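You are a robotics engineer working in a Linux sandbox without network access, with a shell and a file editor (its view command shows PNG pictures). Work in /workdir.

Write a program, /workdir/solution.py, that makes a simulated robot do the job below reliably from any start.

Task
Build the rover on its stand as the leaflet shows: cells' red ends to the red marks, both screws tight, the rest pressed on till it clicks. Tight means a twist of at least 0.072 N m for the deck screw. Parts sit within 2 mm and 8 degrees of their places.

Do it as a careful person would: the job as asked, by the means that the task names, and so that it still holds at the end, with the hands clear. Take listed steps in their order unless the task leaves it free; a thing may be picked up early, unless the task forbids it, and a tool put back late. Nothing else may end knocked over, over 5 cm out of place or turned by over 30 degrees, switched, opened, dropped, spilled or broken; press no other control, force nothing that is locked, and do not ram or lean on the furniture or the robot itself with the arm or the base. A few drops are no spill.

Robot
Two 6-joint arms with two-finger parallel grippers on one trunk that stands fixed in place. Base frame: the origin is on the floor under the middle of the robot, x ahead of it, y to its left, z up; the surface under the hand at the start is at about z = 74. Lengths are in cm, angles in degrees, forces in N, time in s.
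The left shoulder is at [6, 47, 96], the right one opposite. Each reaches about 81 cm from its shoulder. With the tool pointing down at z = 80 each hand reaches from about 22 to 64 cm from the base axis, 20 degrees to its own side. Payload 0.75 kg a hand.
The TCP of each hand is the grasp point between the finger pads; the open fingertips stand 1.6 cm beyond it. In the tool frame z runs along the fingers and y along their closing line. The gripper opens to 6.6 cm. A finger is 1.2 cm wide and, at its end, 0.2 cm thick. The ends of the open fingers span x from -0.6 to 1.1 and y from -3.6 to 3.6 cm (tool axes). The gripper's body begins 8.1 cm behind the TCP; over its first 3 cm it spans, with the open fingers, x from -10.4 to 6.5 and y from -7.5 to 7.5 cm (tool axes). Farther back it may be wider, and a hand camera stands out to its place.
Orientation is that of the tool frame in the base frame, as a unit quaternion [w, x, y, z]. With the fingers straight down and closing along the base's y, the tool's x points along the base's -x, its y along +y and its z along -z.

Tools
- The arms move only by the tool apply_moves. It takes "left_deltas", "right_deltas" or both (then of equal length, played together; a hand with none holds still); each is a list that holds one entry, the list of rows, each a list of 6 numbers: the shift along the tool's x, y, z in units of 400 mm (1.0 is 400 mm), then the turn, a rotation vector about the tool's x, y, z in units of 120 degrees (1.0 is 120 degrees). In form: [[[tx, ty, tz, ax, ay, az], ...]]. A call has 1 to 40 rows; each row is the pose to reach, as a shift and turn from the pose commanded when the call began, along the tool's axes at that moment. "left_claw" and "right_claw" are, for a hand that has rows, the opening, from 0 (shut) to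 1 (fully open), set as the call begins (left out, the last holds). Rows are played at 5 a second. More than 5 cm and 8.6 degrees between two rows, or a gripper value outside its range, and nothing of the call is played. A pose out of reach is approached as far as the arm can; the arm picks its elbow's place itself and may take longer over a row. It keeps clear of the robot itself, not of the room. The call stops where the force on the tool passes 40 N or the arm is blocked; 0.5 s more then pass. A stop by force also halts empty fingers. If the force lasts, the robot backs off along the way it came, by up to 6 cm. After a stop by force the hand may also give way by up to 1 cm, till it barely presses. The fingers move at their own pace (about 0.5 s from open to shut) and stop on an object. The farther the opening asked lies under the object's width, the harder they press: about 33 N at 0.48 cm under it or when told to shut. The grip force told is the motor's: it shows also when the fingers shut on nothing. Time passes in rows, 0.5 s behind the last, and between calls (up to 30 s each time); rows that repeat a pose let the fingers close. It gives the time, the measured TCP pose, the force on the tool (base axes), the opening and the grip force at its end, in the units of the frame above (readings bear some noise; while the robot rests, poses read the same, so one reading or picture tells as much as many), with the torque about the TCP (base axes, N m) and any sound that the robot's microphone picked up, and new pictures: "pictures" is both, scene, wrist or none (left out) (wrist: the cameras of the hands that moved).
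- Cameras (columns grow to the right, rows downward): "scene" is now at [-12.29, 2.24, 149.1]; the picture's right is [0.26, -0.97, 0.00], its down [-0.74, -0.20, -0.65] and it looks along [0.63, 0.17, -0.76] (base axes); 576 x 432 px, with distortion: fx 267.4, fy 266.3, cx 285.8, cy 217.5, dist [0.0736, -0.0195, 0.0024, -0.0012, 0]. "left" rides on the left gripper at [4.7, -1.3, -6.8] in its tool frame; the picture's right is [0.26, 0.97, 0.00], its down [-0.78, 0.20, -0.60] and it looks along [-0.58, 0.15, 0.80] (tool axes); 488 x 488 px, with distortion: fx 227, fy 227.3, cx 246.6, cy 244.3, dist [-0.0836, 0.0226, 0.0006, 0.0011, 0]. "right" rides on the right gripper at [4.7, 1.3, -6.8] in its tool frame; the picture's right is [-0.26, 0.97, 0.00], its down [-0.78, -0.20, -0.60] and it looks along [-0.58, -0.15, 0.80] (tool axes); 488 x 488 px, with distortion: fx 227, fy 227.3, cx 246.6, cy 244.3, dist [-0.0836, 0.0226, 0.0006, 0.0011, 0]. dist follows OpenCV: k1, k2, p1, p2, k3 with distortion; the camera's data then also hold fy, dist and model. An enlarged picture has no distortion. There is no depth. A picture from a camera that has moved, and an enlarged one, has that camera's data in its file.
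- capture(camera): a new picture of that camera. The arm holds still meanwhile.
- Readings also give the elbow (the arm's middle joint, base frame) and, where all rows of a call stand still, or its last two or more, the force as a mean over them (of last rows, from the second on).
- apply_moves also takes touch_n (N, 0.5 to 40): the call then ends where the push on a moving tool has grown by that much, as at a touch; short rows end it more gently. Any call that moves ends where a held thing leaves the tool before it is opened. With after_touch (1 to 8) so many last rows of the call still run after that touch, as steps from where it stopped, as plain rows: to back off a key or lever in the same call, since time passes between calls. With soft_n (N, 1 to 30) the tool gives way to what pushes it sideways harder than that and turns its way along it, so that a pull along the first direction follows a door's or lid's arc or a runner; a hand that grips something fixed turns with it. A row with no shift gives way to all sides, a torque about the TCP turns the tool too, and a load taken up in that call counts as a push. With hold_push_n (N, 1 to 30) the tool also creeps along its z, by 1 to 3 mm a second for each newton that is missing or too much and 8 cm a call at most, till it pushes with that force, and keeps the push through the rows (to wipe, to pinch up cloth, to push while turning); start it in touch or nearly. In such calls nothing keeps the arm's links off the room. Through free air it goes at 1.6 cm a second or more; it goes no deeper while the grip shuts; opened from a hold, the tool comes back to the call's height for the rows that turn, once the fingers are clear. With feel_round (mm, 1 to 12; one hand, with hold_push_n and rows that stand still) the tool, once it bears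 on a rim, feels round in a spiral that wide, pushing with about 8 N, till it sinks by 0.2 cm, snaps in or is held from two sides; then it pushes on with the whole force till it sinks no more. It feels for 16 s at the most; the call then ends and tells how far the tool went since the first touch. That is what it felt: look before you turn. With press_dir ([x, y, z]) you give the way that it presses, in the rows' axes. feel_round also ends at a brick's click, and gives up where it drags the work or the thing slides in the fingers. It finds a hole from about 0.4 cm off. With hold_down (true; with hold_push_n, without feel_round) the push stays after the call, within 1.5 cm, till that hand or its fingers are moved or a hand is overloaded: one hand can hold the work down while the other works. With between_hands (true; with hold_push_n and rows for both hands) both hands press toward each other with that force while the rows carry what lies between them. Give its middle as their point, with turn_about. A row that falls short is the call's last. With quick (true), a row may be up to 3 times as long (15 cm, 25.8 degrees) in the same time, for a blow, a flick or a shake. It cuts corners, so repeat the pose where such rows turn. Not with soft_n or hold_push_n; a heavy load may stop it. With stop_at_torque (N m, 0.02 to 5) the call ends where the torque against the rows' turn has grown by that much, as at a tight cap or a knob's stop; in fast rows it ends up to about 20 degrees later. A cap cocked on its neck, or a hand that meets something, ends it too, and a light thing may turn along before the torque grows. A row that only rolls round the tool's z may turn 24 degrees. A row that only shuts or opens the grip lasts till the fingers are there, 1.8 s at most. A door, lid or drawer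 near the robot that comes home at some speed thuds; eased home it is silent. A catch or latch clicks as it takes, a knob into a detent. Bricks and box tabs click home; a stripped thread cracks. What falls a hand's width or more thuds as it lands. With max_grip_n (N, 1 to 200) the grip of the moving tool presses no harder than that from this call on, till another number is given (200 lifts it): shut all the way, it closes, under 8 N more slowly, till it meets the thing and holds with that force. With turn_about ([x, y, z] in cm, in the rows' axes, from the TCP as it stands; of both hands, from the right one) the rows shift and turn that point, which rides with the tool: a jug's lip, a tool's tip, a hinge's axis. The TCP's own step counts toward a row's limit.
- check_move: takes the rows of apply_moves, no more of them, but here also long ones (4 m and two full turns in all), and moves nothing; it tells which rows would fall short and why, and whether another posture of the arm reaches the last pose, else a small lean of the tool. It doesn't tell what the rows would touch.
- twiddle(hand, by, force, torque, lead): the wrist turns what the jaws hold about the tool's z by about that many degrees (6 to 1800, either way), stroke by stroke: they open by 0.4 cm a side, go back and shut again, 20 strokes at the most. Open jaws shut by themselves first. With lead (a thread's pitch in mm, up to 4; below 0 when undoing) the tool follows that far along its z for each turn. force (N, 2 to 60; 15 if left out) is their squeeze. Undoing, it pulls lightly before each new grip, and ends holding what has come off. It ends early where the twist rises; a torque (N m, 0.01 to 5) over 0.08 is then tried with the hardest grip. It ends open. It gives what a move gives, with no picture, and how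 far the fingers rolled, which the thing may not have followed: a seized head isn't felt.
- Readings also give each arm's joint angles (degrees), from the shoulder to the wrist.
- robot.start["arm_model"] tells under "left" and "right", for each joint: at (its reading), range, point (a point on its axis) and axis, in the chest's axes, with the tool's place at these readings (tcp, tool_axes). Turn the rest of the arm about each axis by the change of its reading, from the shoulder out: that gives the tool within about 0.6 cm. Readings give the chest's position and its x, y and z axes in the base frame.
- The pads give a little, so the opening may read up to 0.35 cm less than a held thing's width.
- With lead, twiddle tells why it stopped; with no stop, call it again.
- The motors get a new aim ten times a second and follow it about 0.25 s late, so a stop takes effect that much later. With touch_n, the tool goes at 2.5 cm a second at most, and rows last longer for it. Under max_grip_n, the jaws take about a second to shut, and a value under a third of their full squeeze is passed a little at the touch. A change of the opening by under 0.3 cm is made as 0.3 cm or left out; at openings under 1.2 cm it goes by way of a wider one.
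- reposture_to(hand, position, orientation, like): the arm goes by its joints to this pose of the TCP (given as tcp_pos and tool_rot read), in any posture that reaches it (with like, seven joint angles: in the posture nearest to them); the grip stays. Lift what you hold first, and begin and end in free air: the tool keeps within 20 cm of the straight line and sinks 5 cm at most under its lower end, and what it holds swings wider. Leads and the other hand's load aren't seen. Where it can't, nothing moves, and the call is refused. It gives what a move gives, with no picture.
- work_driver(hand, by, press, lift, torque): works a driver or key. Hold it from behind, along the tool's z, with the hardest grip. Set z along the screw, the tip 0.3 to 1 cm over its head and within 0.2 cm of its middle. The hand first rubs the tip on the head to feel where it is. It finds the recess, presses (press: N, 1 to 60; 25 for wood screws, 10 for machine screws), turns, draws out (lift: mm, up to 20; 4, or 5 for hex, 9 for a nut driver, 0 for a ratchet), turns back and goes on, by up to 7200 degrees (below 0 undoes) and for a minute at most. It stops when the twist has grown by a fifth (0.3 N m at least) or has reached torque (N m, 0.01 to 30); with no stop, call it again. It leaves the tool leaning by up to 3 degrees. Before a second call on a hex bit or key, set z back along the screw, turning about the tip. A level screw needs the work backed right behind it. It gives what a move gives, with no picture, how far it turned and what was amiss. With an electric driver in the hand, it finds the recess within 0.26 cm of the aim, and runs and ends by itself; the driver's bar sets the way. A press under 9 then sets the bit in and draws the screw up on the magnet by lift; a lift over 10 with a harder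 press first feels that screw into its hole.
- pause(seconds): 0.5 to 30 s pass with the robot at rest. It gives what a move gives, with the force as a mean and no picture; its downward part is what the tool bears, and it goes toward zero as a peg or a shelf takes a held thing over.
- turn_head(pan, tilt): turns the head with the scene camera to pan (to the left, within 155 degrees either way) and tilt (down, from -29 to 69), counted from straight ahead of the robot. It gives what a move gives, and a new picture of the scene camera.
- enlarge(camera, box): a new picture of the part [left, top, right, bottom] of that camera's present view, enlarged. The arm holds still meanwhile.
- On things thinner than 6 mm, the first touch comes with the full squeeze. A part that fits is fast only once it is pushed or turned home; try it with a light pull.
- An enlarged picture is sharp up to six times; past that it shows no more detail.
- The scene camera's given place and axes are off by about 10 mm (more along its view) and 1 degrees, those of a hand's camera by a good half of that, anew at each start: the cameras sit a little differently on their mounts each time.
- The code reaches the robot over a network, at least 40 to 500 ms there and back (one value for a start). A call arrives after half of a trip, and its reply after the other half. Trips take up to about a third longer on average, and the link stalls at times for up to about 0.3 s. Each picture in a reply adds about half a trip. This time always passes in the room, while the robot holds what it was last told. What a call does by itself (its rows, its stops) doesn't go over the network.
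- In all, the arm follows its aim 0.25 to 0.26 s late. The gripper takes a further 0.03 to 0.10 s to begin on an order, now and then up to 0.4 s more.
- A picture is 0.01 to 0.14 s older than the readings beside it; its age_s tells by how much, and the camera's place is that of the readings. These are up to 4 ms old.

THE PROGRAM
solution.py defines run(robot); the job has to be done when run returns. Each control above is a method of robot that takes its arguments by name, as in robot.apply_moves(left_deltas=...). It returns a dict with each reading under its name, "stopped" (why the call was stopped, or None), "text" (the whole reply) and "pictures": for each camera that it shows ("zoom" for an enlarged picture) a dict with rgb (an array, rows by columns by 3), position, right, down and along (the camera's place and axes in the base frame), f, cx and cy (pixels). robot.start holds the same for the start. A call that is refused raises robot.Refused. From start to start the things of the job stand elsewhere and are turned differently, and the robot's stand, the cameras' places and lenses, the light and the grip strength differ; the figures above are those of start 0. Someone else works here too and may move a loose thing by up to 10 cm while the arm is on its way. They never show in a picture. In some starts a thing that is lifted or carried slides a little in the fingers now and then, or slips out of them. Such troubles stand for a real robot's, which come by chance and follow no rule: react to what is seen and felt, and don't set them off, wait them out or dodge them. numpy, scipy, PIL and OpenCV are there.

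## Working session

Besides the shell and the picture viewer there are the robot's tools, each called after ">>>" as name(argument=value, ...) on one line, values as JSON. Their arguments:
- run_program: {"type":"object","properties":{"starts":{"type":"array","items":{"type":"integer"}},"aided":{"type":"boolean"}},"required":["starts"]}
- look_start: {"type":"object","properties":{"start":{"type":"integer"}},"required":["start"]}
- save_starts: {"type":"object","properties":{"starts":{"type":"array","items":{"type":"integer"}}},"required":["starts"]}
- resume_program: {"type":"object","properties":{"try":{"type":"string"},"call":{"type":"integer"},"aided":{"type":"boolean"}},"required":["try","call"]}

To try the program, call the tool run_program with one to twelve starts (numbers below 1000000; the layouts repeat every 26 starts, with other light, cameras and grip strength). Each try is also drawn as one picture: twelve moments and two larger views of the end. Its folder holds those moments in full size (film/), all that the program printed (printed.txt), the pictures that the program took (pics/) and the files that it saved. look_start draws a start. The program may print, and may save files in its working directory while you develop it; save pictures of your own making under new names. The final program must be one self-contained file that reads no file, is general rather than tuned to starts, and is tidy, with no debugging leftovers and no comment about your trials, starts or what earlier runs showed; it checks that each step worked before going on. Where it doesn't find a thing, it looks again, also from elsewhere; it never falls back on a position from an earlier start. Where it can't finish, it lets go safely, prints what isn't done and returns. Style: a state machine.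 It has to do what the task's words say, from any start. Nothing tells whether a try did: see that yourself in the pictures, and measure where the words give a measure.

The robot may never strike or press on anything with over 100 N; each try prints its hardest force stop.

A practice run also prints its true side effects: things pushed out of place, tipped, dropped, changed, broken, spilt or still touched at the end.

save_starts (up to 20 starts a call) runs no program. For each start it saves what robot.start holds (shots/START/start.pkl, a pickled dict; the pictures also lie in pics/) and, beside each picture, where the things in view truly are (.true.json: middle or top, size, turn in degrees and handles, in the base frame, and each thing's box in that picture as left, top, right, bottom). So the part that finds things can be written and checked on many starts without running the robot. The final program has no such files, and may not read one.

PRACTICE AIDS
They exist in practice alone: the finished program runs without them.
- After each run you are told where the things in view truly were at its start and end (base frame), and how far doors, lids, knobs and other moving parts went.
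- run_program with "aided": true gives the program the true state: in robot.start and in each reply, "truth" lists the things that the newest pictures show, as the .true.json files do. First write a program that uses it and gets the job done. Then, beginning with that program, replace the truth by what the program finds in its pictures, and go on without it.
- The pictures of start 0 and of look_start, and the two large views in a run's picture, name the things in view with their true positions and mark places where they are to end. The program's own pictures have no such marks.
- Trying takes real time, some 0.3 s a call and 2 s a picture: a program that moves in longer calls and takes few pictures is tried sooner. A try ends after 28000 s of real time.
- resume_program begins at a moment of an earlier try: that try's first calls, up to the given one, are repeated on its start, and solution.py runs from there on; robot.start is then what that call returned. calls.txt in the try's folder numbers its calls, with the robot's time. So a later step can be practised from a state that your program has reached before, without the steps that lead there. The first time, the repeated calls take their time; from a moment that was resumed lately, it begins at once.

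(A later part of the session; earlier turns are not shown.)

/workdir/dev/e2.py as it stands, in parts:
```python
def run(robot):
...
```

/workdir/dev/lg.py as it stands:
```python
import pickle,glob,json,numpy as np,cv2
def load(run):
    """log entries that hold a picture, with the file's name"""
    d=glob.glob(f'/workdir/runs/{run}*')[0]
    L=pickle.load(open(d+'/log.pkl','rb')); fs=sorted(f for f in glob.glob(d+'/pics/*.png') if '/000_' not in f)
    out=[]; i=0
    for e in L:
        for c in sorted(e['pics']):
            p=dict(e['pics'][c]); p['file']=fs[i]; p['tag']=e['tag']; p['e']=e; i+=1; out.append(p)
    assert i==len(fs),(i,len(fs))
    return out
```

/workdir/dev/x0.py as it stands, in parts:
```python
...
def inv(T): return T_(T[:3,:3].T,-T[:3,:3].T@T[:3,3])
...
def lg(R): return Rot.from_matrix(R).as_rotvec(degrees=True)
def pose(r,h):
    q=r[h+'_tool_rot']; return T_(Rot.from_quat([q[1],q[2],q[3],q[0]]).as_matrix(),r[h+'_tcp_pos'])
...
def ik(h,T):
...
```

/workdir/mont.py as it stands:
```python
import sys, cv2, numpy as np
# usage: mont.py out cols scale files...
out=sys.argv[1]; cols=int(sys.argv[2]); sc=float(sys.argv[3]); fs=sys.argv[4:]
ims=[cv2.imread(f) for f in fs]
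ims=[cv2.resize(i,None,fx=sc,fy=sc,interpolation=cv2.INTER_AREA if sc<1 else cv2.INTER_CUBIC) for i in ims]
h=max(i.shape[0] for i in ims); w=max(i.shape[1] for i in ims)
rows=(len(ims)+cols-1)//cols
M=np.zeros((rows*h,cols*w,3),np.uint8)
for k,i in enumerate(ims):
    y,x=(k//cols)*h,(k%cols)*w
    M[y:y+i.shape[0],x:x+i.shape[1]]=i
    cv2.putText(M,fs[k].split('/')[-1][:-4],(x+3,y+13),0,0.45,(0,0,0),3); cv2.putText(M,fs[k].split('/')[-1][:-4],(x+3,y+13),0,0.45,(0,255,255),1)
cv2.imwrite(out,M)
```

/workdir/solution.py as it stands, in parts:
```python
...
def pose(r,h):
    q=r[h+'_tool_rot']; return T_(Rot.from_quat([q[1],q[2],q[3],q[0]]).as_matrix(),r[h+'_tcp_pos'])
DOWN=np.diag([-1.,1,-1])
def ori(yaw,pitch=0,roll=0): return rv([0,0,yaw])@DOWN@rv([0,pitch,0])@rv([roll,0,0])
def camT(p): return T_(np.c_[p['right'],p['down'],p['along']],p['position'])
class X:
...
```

>>> run_program(starts=[0])

```text
start 0: the program ran to its end; ended at 201 s after 149 calls; force stops 2, the hardest at 45 N; side effects: rover tools tipped; rover lamp0 on the floor; rover tools was pushed out of place; rover tools power was pushed out of place; picture: runs/005_start0/film.png
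truly, at the start (base frame, cm): gear motor middle [32.2, 27.4, 75.1], turned -171.0 degrees; gear motor middle [39.6, 2.3, 75.1], turned 159.0 degrees; battery cell middle [41.0, 26.0, 74.9], turned -168.0 degrees; battery cell middle [50.4, 44.7, 74.9], turned 89.0 degrees; rover deck middle [43.3, -8.3, 76.0], turned -85.0 degrees; motor clip middle [28.3, 0.4, 74.6], turned 22.0 degrees; motor clip middle [51.9, 8.1, 74.6], turned -146.0 degrees; front bumper middle [44.9, 46.8, 74.8], turned -106.0 degrees; deck screw middle [22.5, -2.2, 74.3], turned -131.0 degrees; deck screw middle [28.7, -6.8, 74.3], turned -122.0 degrees; rover controller middle [44.0, 36.2, 74.8], turned -58.0 degrees; motor shield middle [61.7, 41.8, 74.9], turned -172.0 degrees; sonar sensor middle [51.5, 15.6, 74.7], turned 140.0 degrees; lamp dome middle [52.3, -22.1, 74.6], turned 103.0 degrees; lamp dome middle [56.0, -12.6, 74.6], turned 141.0 degrees; rover antenna middle [36.9, 51.7, 74.8], turned -56.0 degrees
truly, at the end (base frame, cm): gear motor middle [32.2, 27.4, 75.1], turned -171.0 degrees; gear motor middle [39.6, 2.3, 75.1], turned 159.0 degrees; battery cell middle [41.0, 26.0, 74.9], turned -168.0 degrees; battery cell middle [50.4, 44.7, 74.9], turned 89.0 degrees; rover deck middle [43.3, -8.3, 76.0], turned -85.0 degrees; motor clip middle [28.3, 0.4, 74.6], turned 22.0 degrees; motor clip middle [51.9, 8.1, 74.6], turned -146.0 degrees; front bumper middle [44.9, 46.8, 74.8], turned -106.0 degrees; deck screw middle [22.5, -2.2, 74.3], turned -131.0 degrees; deck screw middle [28.7, -6.8, 74.3], turned -122.0 degrees; rover controller middle [44.0, 36.2, 74.8], turned -58.0 degrees; motor shield middle [61.7, 41.8, 74.9], turned -172.0 degrees; sonar sensor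 middle [51.5, 15.6, 74.7], turned 140.0 degrees; lamp dome middle [86.4, -90.2, 0.7], turned -27.0 degrees; lamp dome middle [56.0, -12.6, 74.6], turned 141.0 degrees; rover antenna middle [36.9, 51.7, 74.8], turned -56.0 degrees
[ 38.5  -1.5  86.4  -0.   95.7 -38.4] [38.4, -1.3, 0.0, 86.2, 0.0, 95.8, 38.3]
[61.6 23.7 63.8  0.  93.2 61.6] [61.6, 23.9, 0.0, 63.6, 0.0, 93.2, 61.5]
skip motor 0 -30
skip cell 0 -30
skip sonar 0 15
skip sonar -140 -15
skip controller 0 -30
skip bumper 0 -30
skip antenna 0 -30
skip shield 0 15
skip shield -140 -15
STOP 80 stopped in row 15 (left hand): the force on the tool passed its limit at 40 N (the readings are from after the stop); the commanded pose is now the measured one
STOP 92 stopped in row 5 (left hand): the force on the tool passed its limit at 45 N (the readings are from after the stop); the commanded pose is now the measured one
skip stand 0 -40
skip stand -140 -30
skip deck 0 15
skip deck 140 -15
```

```bash
cd /workdir; cat > dev/mt.py <<'EOF'
import sys,subprocess; sys.path.insert(0,'/workdir/dev')
from lg import load
L=load(sys.argv[1]); out,cols,sc=sys.argv[2:5]; tags=sys.argv[5:]
fs=[p['file'] for p in L if p['tag'] in tags]
subprocess.run(['python3','/workdir/mont.py','/workdir/v/'+out+'.png',cols,sc]+fs)
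EOF
python3 dev/mt.py 005 a 5 0.62 motor cell wheel sonar controller; python3 dev/mt.py 005 b 5 0.62 bumper antenna shield clip screw; python3 dev/mt.py 005 c 4 0.7 stand driver deck screwblock leaflet
```

```text
(no output)
```

View /workdir/v/a.png

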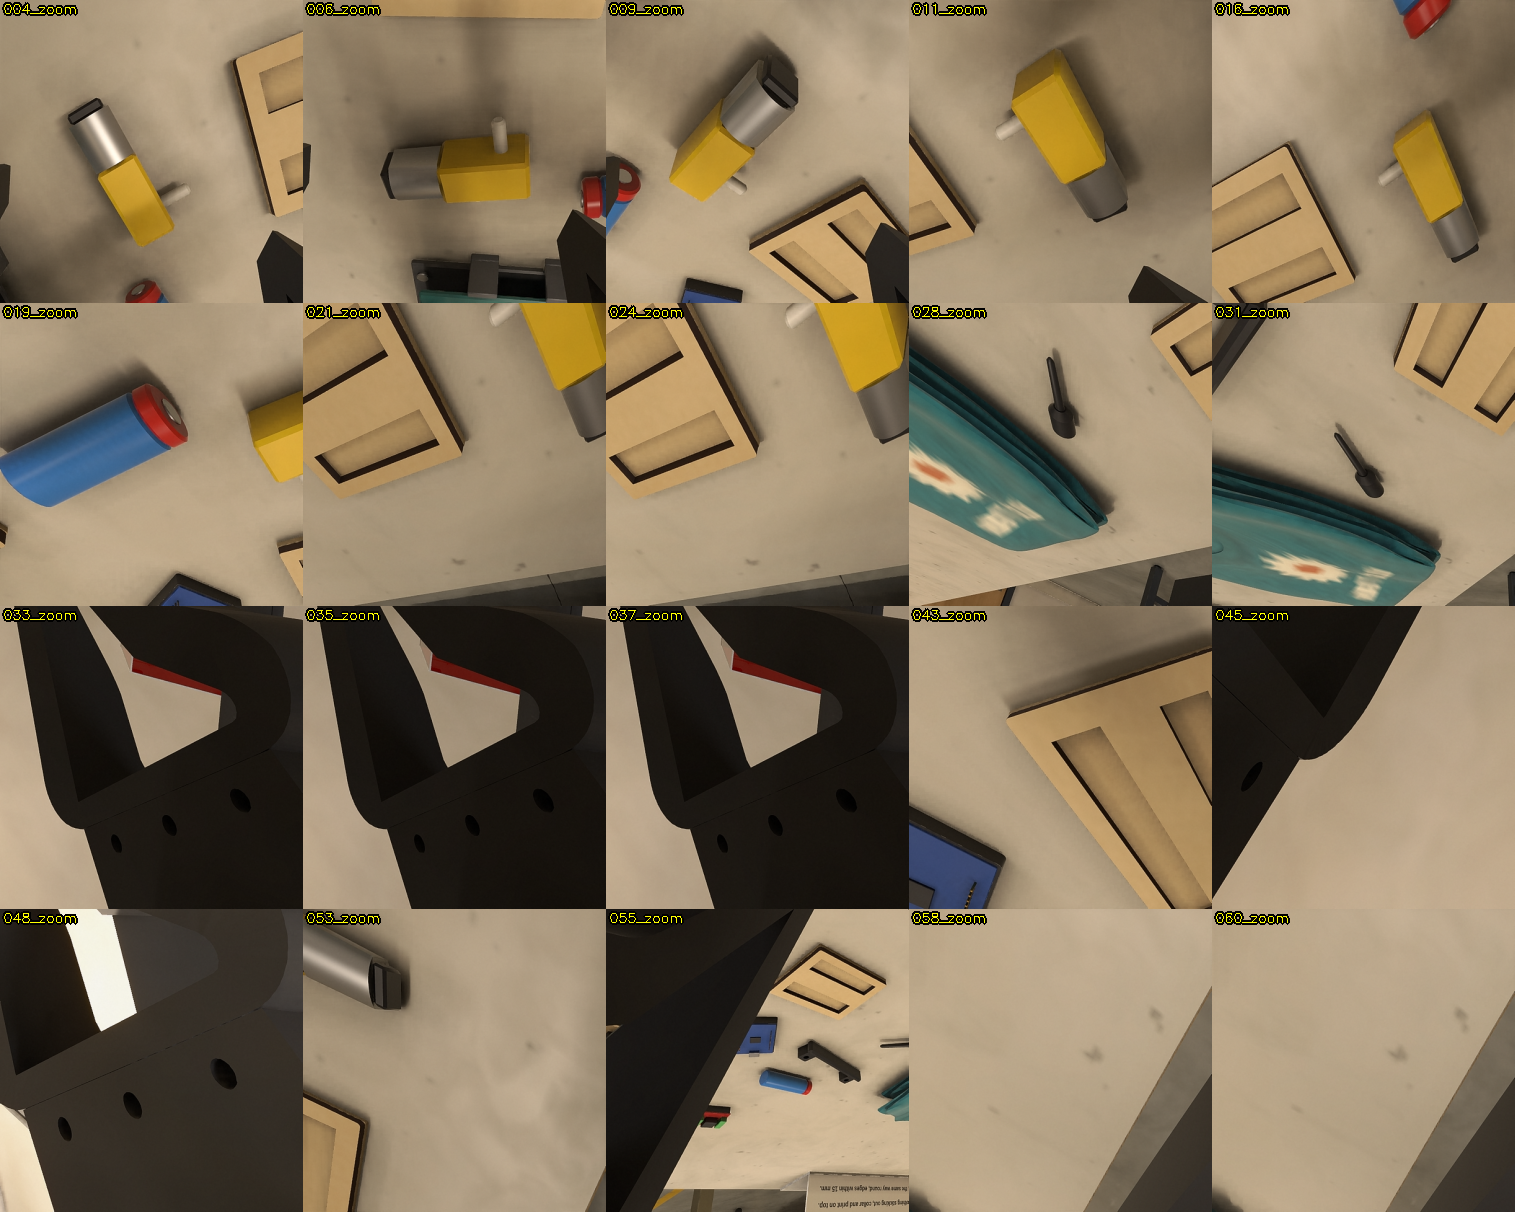

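View /workdir/v/b.png

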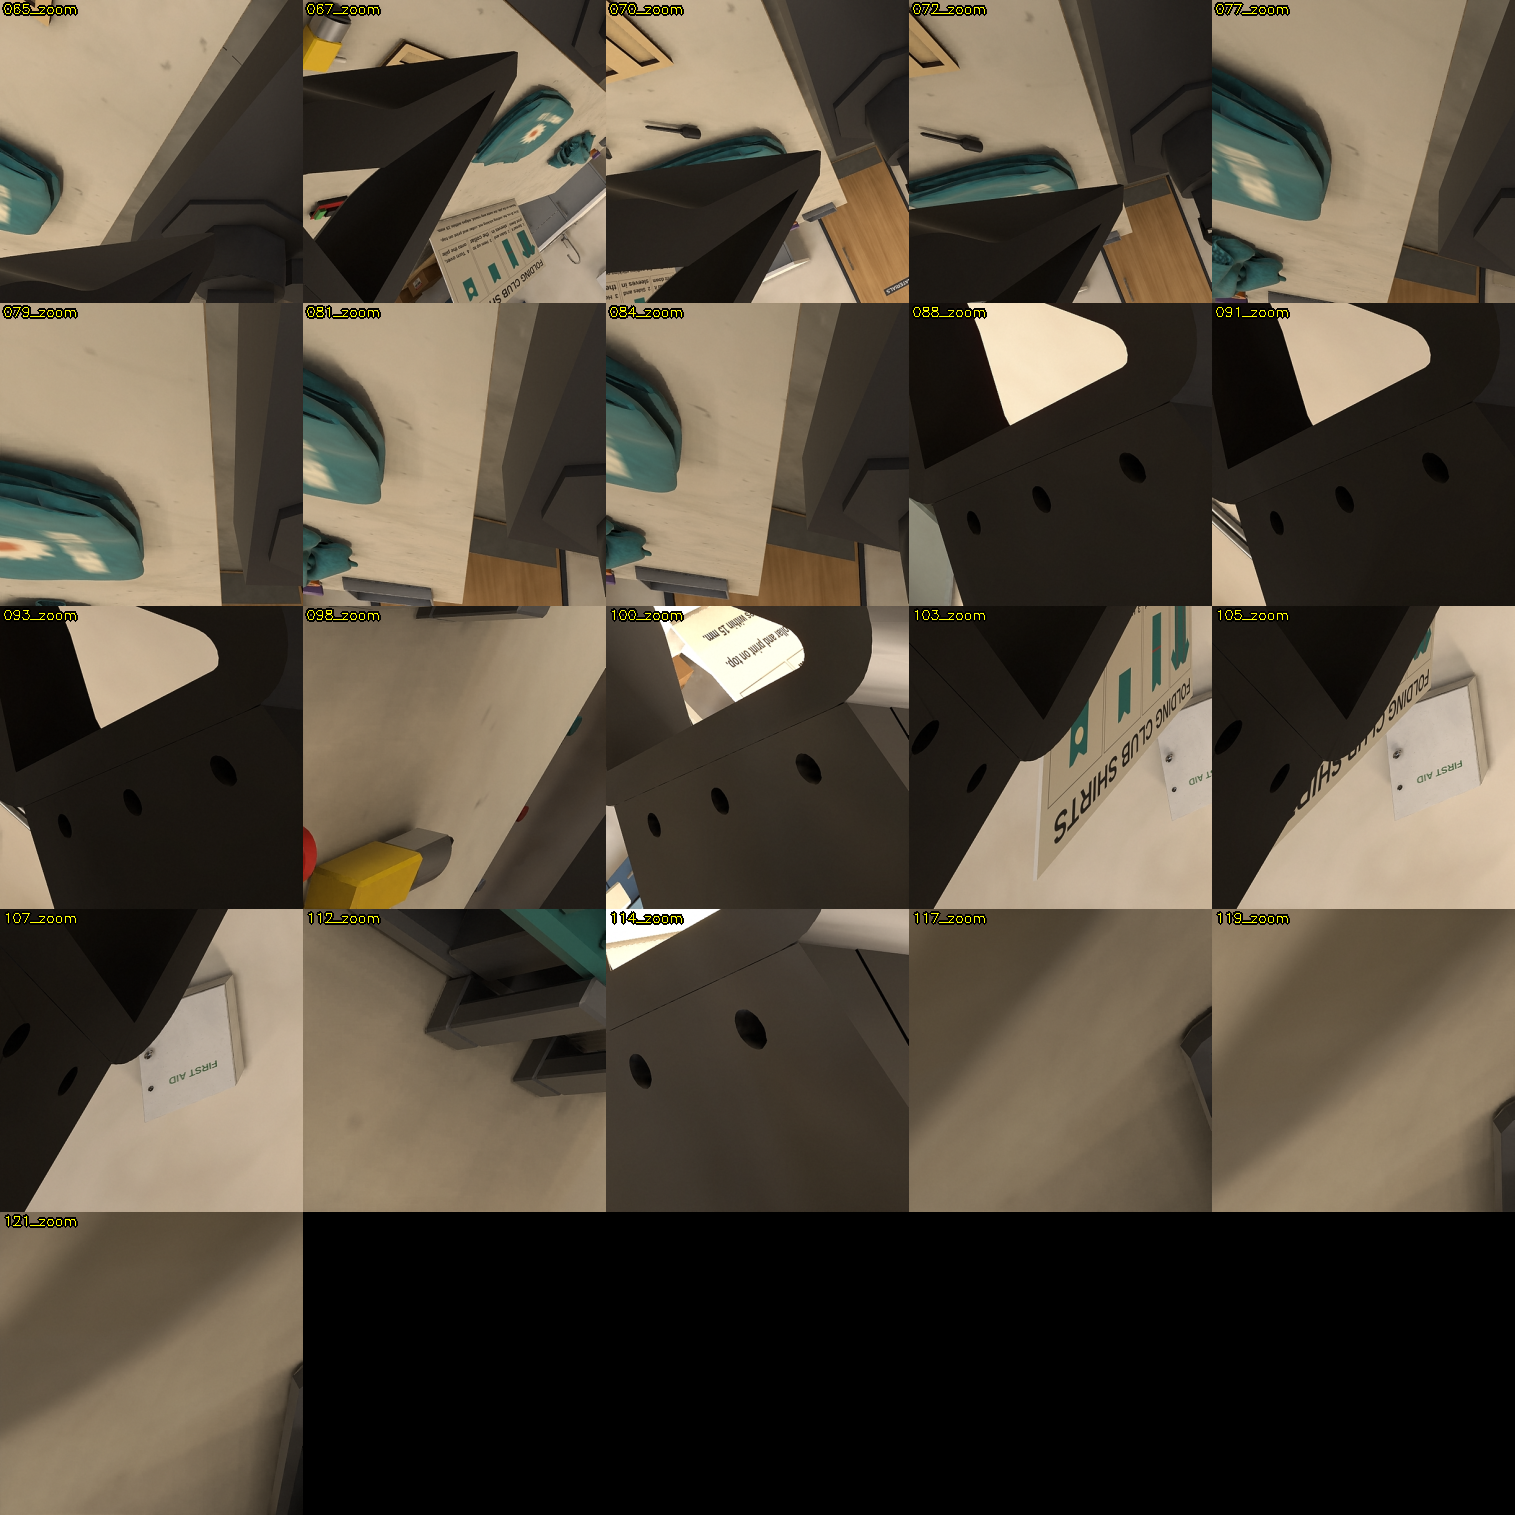

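View /workdir/v/c.png

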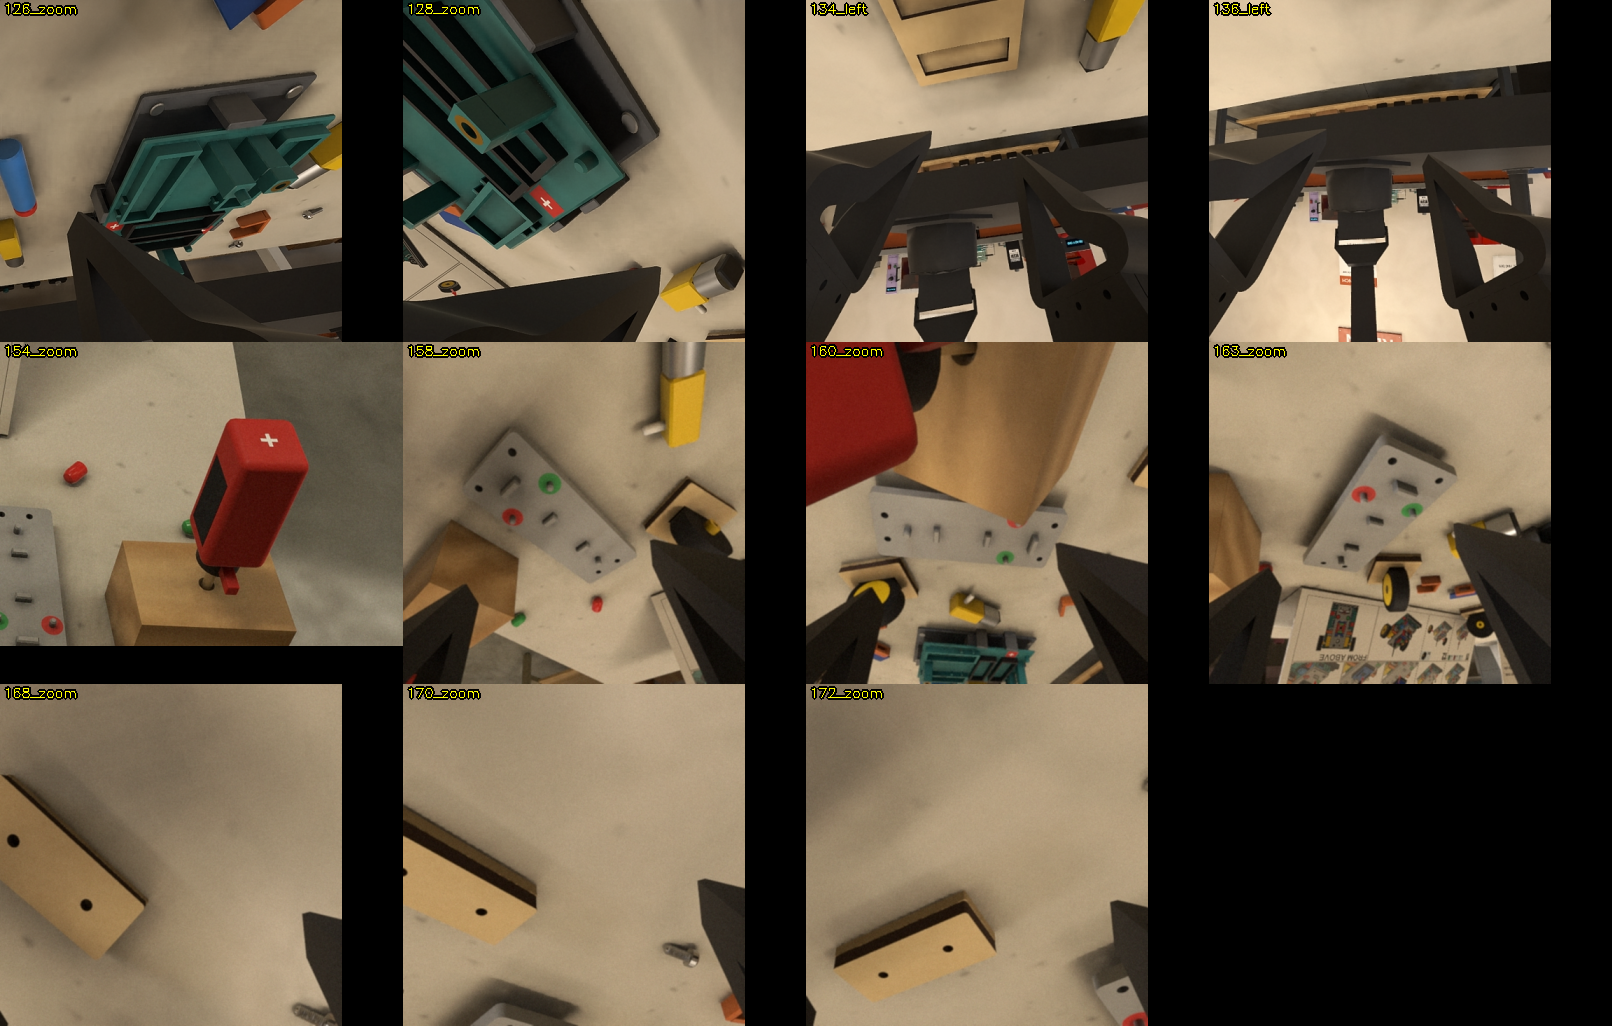

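```bash
cd /workdir; python3 - <<'EOF'
import pickle,sys,numpy as np
sys.path.insert(0,'dev'); from x0 import *
L=pickle.load(open('runs/005_start0/log.pkl','rb'))
seen=set()
for d in L[:26]:
    if 'left_tcp_pos' in d:
        D=inv(d['cmd']['left'])@pose(d,'left'); print(d['n'],np.round(D[:3,3],1),np.round(lg(D[:3,:3])),d['left_joint angles'],np.round(ik('left',d['cmd']['left'])), d['stopped'])
for d in L:
    for l in d['text'].split('\n'):
        k=l.split(':')[0]
        if k not in d and not 'times;' in l and l[:50] not in seen: seen.add(l[:50]); print(d['n'],l[:400])
EOF
```

```text
1 [ 0.  0. -0.] [0. 0. 0.] [38.4, -1.3, 0.0, 86.2, 0.1, 95.8, 38.3] [ 38.  -1.  86.  -0.  96. -38.] None
2 [-0.1  0.1 -0.8] [ 0. -1. -1.] [37.3, 18.1, 0.0, 109.8, 0.2, 66.1, 0.9] [ 37.  19. 110.  -0.  66.  -1.] None
4 [ 0.  -0.   0.3] [1. 0. 0.] [21.2, 9.1, 0.0, 129.1, 21.9, 43.4, -102.2] [ 21.   8. 130. -22.  43. 102.] None
6 [-0.2  0.2 -0.1] [ 0.  0. -0.] [52.3, 8.9, 0.0, 128.3, -22.0, 43.4, 101.5] [  53.   10.  128.   22.   44. -102.] None
8 [-1.9  0.5  0.3] [10. -0. 42.] [35.2, 20.8, 0.0, 108.8, -0.6, 65.3, 175.0] [ 28.  22. 108.  -9.  64. 154.] None
10 [-1.8  0.3  1.6] [11. -2. 42.] [35.2, 13.7, 0.0, 103.5, -0.5, 79.4, 175.0] [ 28.  13. 102.  -8.  78. 151.] None
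11 [ 1.5 -1.7  1. ] [ -26.    1. -175.] [35.1, 13.6, 0.0, 103.4, -0.4, 79.6, 175.0] [ 32.   5. 112.   0.  64.   4.] None
12 [10.2 -1.6 -4.1] [   2.   -2. -172.] [34.6, 10.5, 0.0, 108.4, -0.1, 74.5, 175.3] [32. 32. 88. -0. 75. -1.] None
14 [-8.4 -7.9 -4.2] [ -58.   38. -158.] [46.0, 27.1, 0.0, 91.3, -9.1, 95.0, 115.9] [ 19.  20. 112. -20.  48.  96.] None
16 [-1.   5.8 -6.3] [-50. -18. -88.] [35.8, 32.6, 0.0, 84.9, -1.7, 104.7, 175.0] [ 44.  21. 110.  20.  49. -96.] None
18 [-11.5  -2.   -3.5] [ 22. -26.  44.] [35.6, 32.6, 0.0, 84.9, -1.6, 104.7, 175.1] [ 24.  34.  86.  -8.  73. 151.] None
20 [-8.5  0.8 -3.1] [ 22. -26.  44.] [35.5, 35.4, 0.0, 64.3, -1.6, 122.5, 175.0] [ 24.  27.  80.  -8.  86. 149.] None
21 [ 5.  -5.3 -5.2] [ -62.   -2. -160.] [35.4, 35.6, 0.0, 63.7, -1.6, 122.8, 175.1] [27. 19. 92.  0. 70.  4.] None
22 [14.8 -5.4 -7.1] [ -39.   -8. -163.] [35.2, 33.8, 0.0, 69.0, -1.7, 118.9, 175.3] [26. 46. 59. -0. 90. -0.] None
24 [ -8.9 -13.1  -9.7] [ 65. -33. 126.] [37.1, 37.3, 0.0, 65.2, -2.5, 125.3, 154.9] [ 15.  30.  90. -17.  58.  89.] None
26 [  3.2  10.  -12.6] [-56. -21. -81.] [34.8, 37.4, 0.0, 66.6, 1.2, 125.4, 174.6] [ 36.  31.  88.  17.  60. -89.] None
```

```bash
cd /workdir; cat > dev/core.py <<'EOF'
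import itertools

import cv2
import numpy as np
from scipy import ndimage
from scipy.spatial import ConvexHull
from scipy.spatial.transform import Rotation

# Lengths are in cm, angles in degrees, poses are 4 x 4 matrices.

HANDS = ("left", "right")
EX, EY, EZ = np.eye(3)


def pose(rot=None, at=(0, 0, 0)):
    out = np.eye(4)
    if rot is not None:
        out[:3, :3] = rot
    out[:3, 3] = at
    return out


def turn(x, y, z):
    """The rotation matrix of a rotation vector."""
    return cv2.Rodrigues(np.radians([x, y, z]))[0]


def rotvec(rot):
    return Rotation.from_matrix(rot[:3, :3]).as_rotvec(degrees=True)


def shift(x, y, z):
    return pose(None, (x, y, z))


def spin(x, y, z):
    return pose(turn(x, y, z))


def inv(t):
    return pose(t[:3, :3].T, -t[:3, :3].T @ t[:3, 3])


def apply(t, points):
    return np.asarray(points, float) @ t[:3, :3].T + t[:3, 3]


def unit(v):
    v = np.asarray(v, float)
    return v / np.maximum(np.linalg.norm(v, axis=-1, keepdims=True), 1e-12)


def norm(v):
    return float(np.linalg.norm(v))


def exp6(v):
    """The pose of a step: three shifts, then a rotation vector."""
    return pose(turn(*v[3:6]), v[:3])


def log6(t):
    return np.r_[t[:3, 3], rotvec(t)]


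def between(a, b, share):
    return a @ exp6(log6(inv(a) @ b) * share)


def angle_between(a, b):
    return float(np.degrees(np.arccos(np.clip(unit(a) @ unit(b), -1, 1))))


# ---------------------------------------------------------------- kinematics

SHOULDER = {"left": np.array([6.0, 47.0, 96.0]), "right": np.array([6.0, -47.0, 96.0])}
MIRROR = {"left": np.array([-1.0, 1, 1, -1, 1, -1]), "right": np.ones(6)}
UPPER_ARM, FOREARM, HAND_LENGTH, TCP_OFFSET = np.array([6.0, 0, 30.0]), 30.0, 19.97, 0.3
JOINT_LOW = np.array([-170.0, -100, 16, -165, 13, -170])
JOINT_HIGH = np.array([170.0, 68, 172, 165, 123, 170])


def axis_turns(axis, degrees):
    """Rotation matrices about y (axis 1) or z (axis 2) for an array of angles."""
    c, s = np.cos(np.radians(degrees)), np.sin(np.radians(degrees))
    i, j = (axis + 1) % 3, (axis + 2) % 3
    out = np.zeros(c.shape + (3, 3))
    out[..., axis, axis] = 1
    out[..., i, i] = out[..., j, j] = c
    out[..., j, i], out[..., i, j] = s, -s
    return out


def links(hand, joints):
    """Elbow, wrist, the forearm's axes and the tool's pose for joint angles (..., 6)."""
    q = np.asarray(joints, float) * MIRROR[hand]
    upper = axis_turns(2, q[..., 0]) @ axis_turns(1, q[..., 1])
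    elbow = SHOULDER[hand] + upper @ UPPER_ARM
    fore = upper @ axis_turns(1, q[..., 2]) @ axis_turns(2, q[..., 3])
    wrist = elbow + fore[..., 2] * FOREARM
    tool = np.zeros(q.shape[:-1] + (4, 4))
    tool[..., :3, :3] = fore @ axis_turns(1, q[..., 4]) @ axis_turns(2, q[..., 5])
    tool[..., :3, 3] = wrist + tool[..., :3, :3] @ [TCP_OFFSET, 0, HAND_LENGTH]
    tool[..., 3, 3] = 1
    return elbow, wrist, fore, tool


def forward(hand, joints):
    return links(hand, joints)[3]


def inverse(hand, tool):
    """Joint angles (..., 6) for tool poses; NaN where the arm is too short."""
    rot = tool[..., :3, :3]
    w = tool[..., :3, 3] - rot @ [TCP_OFFSET, 0, HAND_LENGTH] - SHOULDER[hand]
    radius, upper = np.hypot(w[..., 0], w[..., 1]), norm(UPPER_ARM)
    cos = (radius ** 2 + w[..., 2] ** 2 - upper ** 2 - FOREARM ** 2) / (2 * upper * FOREARM)
    bend = np.arccos(np.where(abs(cos) <= 1, cos, np.nan))
    lean = np.arctan2(radius, w[..., 2]) - np.arctan2(FOREARM * np.sin(bend), upper + FOREARM * np.cos(bend))
    waist, kink = np.arctan2(w[..., 1], w[..., 0]), np.arctan2(UPPER_ARM[0], UPPER_ARM[2])
    fore = axis_turns(2, np.degrees(waist)) @ axis_turns(1, np.degrees(lean + bend))
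    m = np.swapaxes(fore, -1, -2) @ rot
    q = [waist, lean - kink, bend + kink, np.arctan2(m[..., 1, 2], m[..., 0, 2]),
         np.arccos(np.clip(m[..., 2, 2], -1, 1)), np.arctan2(m[..., 2, 1], -m[..., 2, 0])]
    return np.degrees(np.stack(q, -1)) * MIRROR[hand]


def joint_margin(joints):
    """Degrees to the nearest joint limit; negative outside the limits or out of reach."""
    return np.nan_to_num(np.minimum(joints - JOINT_LOW, JOINT_HIGH - joints), nan=-99.0).min(-1)
EOF
cat > dev/x1.py <<'EOF'
import pickle, time
DOWN=np.diag([-1.,1,-1])
def rpose(r,h):
    q=r[h+'_tool_rot']; return pose(Rotation.from_quat([q[1],q[2],q[3],q[0]]).as_matrix(),r[h+'_tcp_pos'])
def ori(yaw,pitch=0,roll=0): return turn(0,0,yaw)@DOWN@turn(0,pitch,0)@turn(roll,0,0)
def camT(p): return pose(np.c_[p['right'],p['down'],p['along']],p['position'])
class X:
    def __init__(s,robot):
        s.robot=robot; s.r=robot.start; s.cmd={h:rpose(s.r,h) for h in HANDS}; s.log=[]; s.n=0
        s.mount={h:inv(s.cmd[h])@camT(s.r['pictures'][h]) for h in s.cmd}; s.K={h:s.r['pictures'][h] for h in('left','right','scene')}
        s.scene=s.K['scene']
    def rec(s,r,tag='',cam=None):
        s.n+=1
        if 'left_tcp_pos' in r: s.r=r
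        if 'scene' in r.get('pictures',{}): s.scene=r['pictures']['scene']
        d={k:v for k,v in r.items() if k!='pictures'}; d['n']=s.n; d['tag']=tag; d['cmd']={h:T.copy() for h,T in s.cmd.items()}; d['wall']=time.time(); d['cam']=cam
        d['read']={k:v for k,v in s.r.items() if k not in('pictures','text','truth')}
        d['pics']={c:{k:v for k,v in p.items() if k!='rgb'} for c,p in r.get('pictures',{}).items()}
        s.log.append(d); return r
    def play(s,h,Ts,tag='',**kw):
        if 'claw' in kw: kw[h+'_claw']=kw.pop('claw')
        while Ts:
            part,Ts=Ts[:40],Ts[40:]
            rows=[list(map(float,log6(inv(s.cmd[h])@T)/np.repeat([40,120],3))) for T in part]
            r=s.robot.apply_moves(**{h+'_deltas':[rows]},**kw); s.cmd[h]=part[-1].copy(); s.rec(r,tag)
            if r['stopped']:
                print('STOP',s.n,r['stopped'])
                if 'measured' in r['stopped']: s.cmd[h]=rpose(r,h)
                break
        return r
    def go(s,h,T,step=3.,astep=6.,hold=0,**kw):
        d=log6(inv(s.cmd[h])@T); n=int(max(1,np.ceil(norm(d[:3])/step),np.ceil(norm(d[3:])/astep)))
        return s.play(h,[between(s.cmd[h],T,min(k/n,1)) for k in range(1,n+1+hold)],**kw)
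    def jgo(s,h,T,hold=0,**kw):
        a,b=inverse(h,s.cmd[h]),inverse(h,T); Ts=forward(h,np.linspace(a,b,200)); out=[]; last=s.cmd[h]
        for t in Ts:
            d=log6(inv(last)@t)
            if norm(d[:3])>3.5 or norm(d[3:])>6: out.append(t); last=t
        return s.play(h,out+[T]*(1+hold),**kw)
    def zoom(s,h,P,k,tag=''):
        C=camT(s.scene) if h=='scene' else rpose(s.r,h)@s.mount[h]; K=s.K[h]
        d=inv(C)@np.r_[P,1]; u=K['cx']+K['f']*d[0]/d[2]; v=K['cy']+K['f']*d[1]/d[2]
        H,W=K['rgb'].shape[:2]; w,hh=W/k/2,H/k/2
        u=np.clip(u,w,W-w); v=np.clip(v,hh,H-hh)
        return s.rec(s.robot.enlarge(camera=h,box=[int(u-w),int(v-hh),int(u+w),int(v+hh)]),tag,h)
    def aim(s,h,P,R,dist,up=8):
        Rc=R@s.mount[h][:3,:3]; d=Rc@turn(up,0,0)[:,2]
        return pose(R,np.array(P)-d*dist-R@s.mount[h][:3,3])
    def save(s): pickle.dump(s.log,open('log.pkl','wb'))
def ok(h,T): return joint_margin(inverse(h,T))>0
EOF
cat > dev/e2.py <<'EOF'
def run(robot):
    x=X(robot)
    for h in HANDS: q=np.delete(x.r[h+'_joint angles'],2); print(np.round(inverse(h,x.cmd[h]),1),q,np.round(log6(inv(x.cmd[h])@forward(h,q)),2))
    x.jgo('right',pose(DOWN,[25,-45,108]))
    def lift(h,z):
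        U=x.cmd[h].copy()
        if U[2,3]<z:
            U[2,3]=z
            if ok(h,U): x.go(h,U)
    def views(h,name,C,k,dist=17,V=[(0,15),(-130,-15),(-65,-25),(0,-22),(65,-25),(130,-15)]):
        az=np.degrees(np.arctan2(C[1]-(47 if h=='left' else -47),C[0]-6))
        for yaw,pitch in V:
            T=x.aim(h,C,ori(az+yaw,pitch),dist,up=14)
            if T[2,3]<83: T=x.aim(h,C,ori(az+yaw,pitch),dist+(83-T[2,3])*1.5,up=14)
            if not ok(h,T) or T[0,3]>60: print('skip',name,yaw,pitch); continue
            lift(h,88); U=T.copy(); U[2,3]=max(U[2,3],88)
            if ok(h,U): x.jgo(h,U); x.go(h,T)
            else: x.jgo(h,T)
            x.zoom(h,C,k,name)
    for name,C,k in [('motor',[32.2,27.4,75.1],3.5),('cell',[41,26,74.9],3.5),('wheel',[50,26,76.5],3),('sonar',[51.5,15.6,74.7],4),('controller',[44,36.2,74.8],3.5),
        ('bumper',[44.9,46.8,74.8],2.5),('antenna',[36.9,51.7,74.8],3.5),('shield',[61.7,41.8,74.9],4),('clip',[28.3,.4,74.6],4),('screw',[22.5,-2.2,74.3],5)]:
        views('left',name,C,k)
    views('left','deck',[43.3,-8.3,76],2.2,24,[(0,-15),(-40,-20),(30,-25),(0,-35)])
    views('left','dome',[56,-12.6,74.6],6,24,[(0,-30),(20,-40)])
    views('left','stand',[40.5,14,76],2.5,30,[(-130,-30),(-70,-30),(0,-20),(70,-30)])
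    lift('left',95)
    x.jgo('left',pose(DOWN,[25,45,108]))
    x.rec(robot.turn_head(pan=10,tilt=40))
    for i in range(5):
        for j in range(3):
            x.zoom('scene',[63.5+2*j,27-7.3*i,80+7*j],9,'leafz')
    x.save()
EOF
cat dev/core.py dev/x1.py dev/e2.py > solution.py
```

```text
(no output)
```

>>> run_program(starts=[0])

```text
start 0: the program ran to its end; ended at 396 s after 257 calls; force stops 0; side effects: none; picture: runs/006_start0/film.png
truly, at the start (base frame, cm): gear motor middle [32.2, 27.4, 75.1], turned -171.0 degrees; gear motor middle [39.6, 2.3, 75.1], turned 159.0 degrees; battery cell middle [41.0, 26.0, 74.9], turned -168.0 degrees; battery cell middle [50.4, 44.7, 74.9], turned 89.0 degrees; rover deck middle [43.3, -8.3, 76.0], turned -85.0 degrees; motor clip middle [28.3, 0.4, 74.6], turned 22.0 degrees; motor clip middle [51.9, 8.1, 74.6], turned -146.0 degrees; front bumper middle [44.9, 46.8, 74.8], turned -106.0 degrees; deck screw middle [22.5, -2.2, 74.3], turned -131.0 degrees; deck screw middle [28.7, -6.8, 74.3], turned -122.0 degrees; rover controller middle [44.0, 36.2, 74.8], turned -58.0 degrees; motor shield middle [61.7, 41.8, 74.9], turned -172.0 degrees; sonar sensor middle [51.5, 15.6, 74.7], turned 140.0 degrees; lamp dome middle [52.3, -22.1, 74.6], turned 103.0 degrees; lamp dome middle [56.0, -12.6, 74.6], turned 141.0 degrees; rover antenna middle [36.9, 51.7, 74.8], turned -56.0 degrees
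truly, at the end (base frame, cm): gear motor middle [32.2, 27.4, 75.1], turned -171.0 degrees; gear motor middle [39.6, 2.3, 75.1], turned 159.0 degrees; battery cell middle [41.0, 26.0, 74.9], turned -168.0 degrees; battery cell middle [50.4, 44.7, 74.9], turned 89.0 degrees; rover deck middle [43.3, -8.3, 76.0], turned -85.0 degrees; motor clip middle [28.3, 0.4, 74.6], turned 22.0 degrees; motor clip middle [51.9, 8.1, 74.6], turned -146.0 degrees; front bumper middle [44.9, 46.8, 74.8], turned -106.0 degrees; deck screw middle [28.7, -6.8, 74.3], turned -122.0 degrees; rover controller middle [44.0, 36.2, 74.8], turned -58.0 degrees; motor shield middle [61.7, 41.8, 74.9], turned -172.0 degrees; sonar sensor middle [51.5, 15.6, 74.7], turned 140.0 degrees; lamp dome middle [56.0, -12.6, 74.6], turned 141.0 degrees; rover antenna middle [36.9, 51.7, 74.8], turned -56.0 degrees; rover wheel middle [50.0, 26.0, 77.0], turned -176.0 degrees; rover wheel middle [50.4, 0.8, 77.0], turned -156.0 degrees
[38.2 -1.  85.9  0.  95.7 38.1] [38.4 -1.3 86.2  0.  95.8 38.3] [ 0.23  0.02 -0.02 -0.09  0.09 -0.01]
[61.3 24.  63.3  0.  93.3 61.3] [61.6 23.9 63.6  0.  93.2 61.5] [ 0.25  0.06  0.02  0.04 -0.01 -0.1 ]
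skip motor 0 -22
skip sonar 0 15
skip sonar -130 -15
skip sonar 130 -15
skip antenna 0 -22
skip shield 0 15
skip shield -130 -15
skip shield 130 -15
skip stand -130 -30
```

```bash
cd /workdir; python3 - <<'EOF'
import pickle,sys,numpy as np
exec(open('dev/core.py').read()); exec(open('dev/x1.py').read())
import scipy.optimize as so
L=[d for d in pickle.load(open('runs/006_start0/log.pkl','rb')) if 'left_tcp_pos' in d]
Q=np.array([np.delete(d['left_joint angles'],2) for d in L]); Ts=[rpose(d,'left') for d in L]
def res(p):
    global TCP_OFFSET,HAND_LENGTH,FOREARM,UPPER_ARM
    TCP_OFFSET,HAND_LENGTH,FOREARM=p[:3]; UPPER_ARM=np.array([p[3],0,p[4]]); SHOULDER['left']=p[5:8]
    F=forward('left',Q); return np.concatenate([log6(inv(t)@f) for t,f in zip(Ts,F)])
r=so.least_squares(res,[0,20,30,6,30,6,47,96]); print(r.x.round(3), r.fun.reshape(-1,6).std(0).round(3),r.fun.reshape(-1,6).mean(0).round(3))
E=np.array([inverse('left',rpose(d,'left'))-inverse('left',d['cmd']['left']) for d in L]); print(E.mean(0).round(2),E.std(0).round(2),E.min(0).round(2),E.max(0).round(2))
EOF
python3 dev/mt.py 006 a 6 0.52 motor cell wheel sonar controller bumper; python3 dev/mt.py 006 b 6 0.52 antenna shield clip screw deck dome stand
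```

```text
[-9.0000e-03  1.9969e+01  3.0000e+01  5.9550e+00  3.0000e+01  5.9980e+00
  4.7000e+01  9.5991e+01] [0.024 0.026 0.028 0.061 0.057 0.059] [-0.     0.002 -0.     0.003  0.043  0.053]
[-0.03  0.35 -0.29  0.11  0.68 -0.19] [0.16 1.13 1.05 0.56 1.25 0.63] [-0.87 -2.81 -4.75 -1.19 -0.91 -2.7 ] [0.34 2.42 1.29 2.06 4.53 1.72]
```

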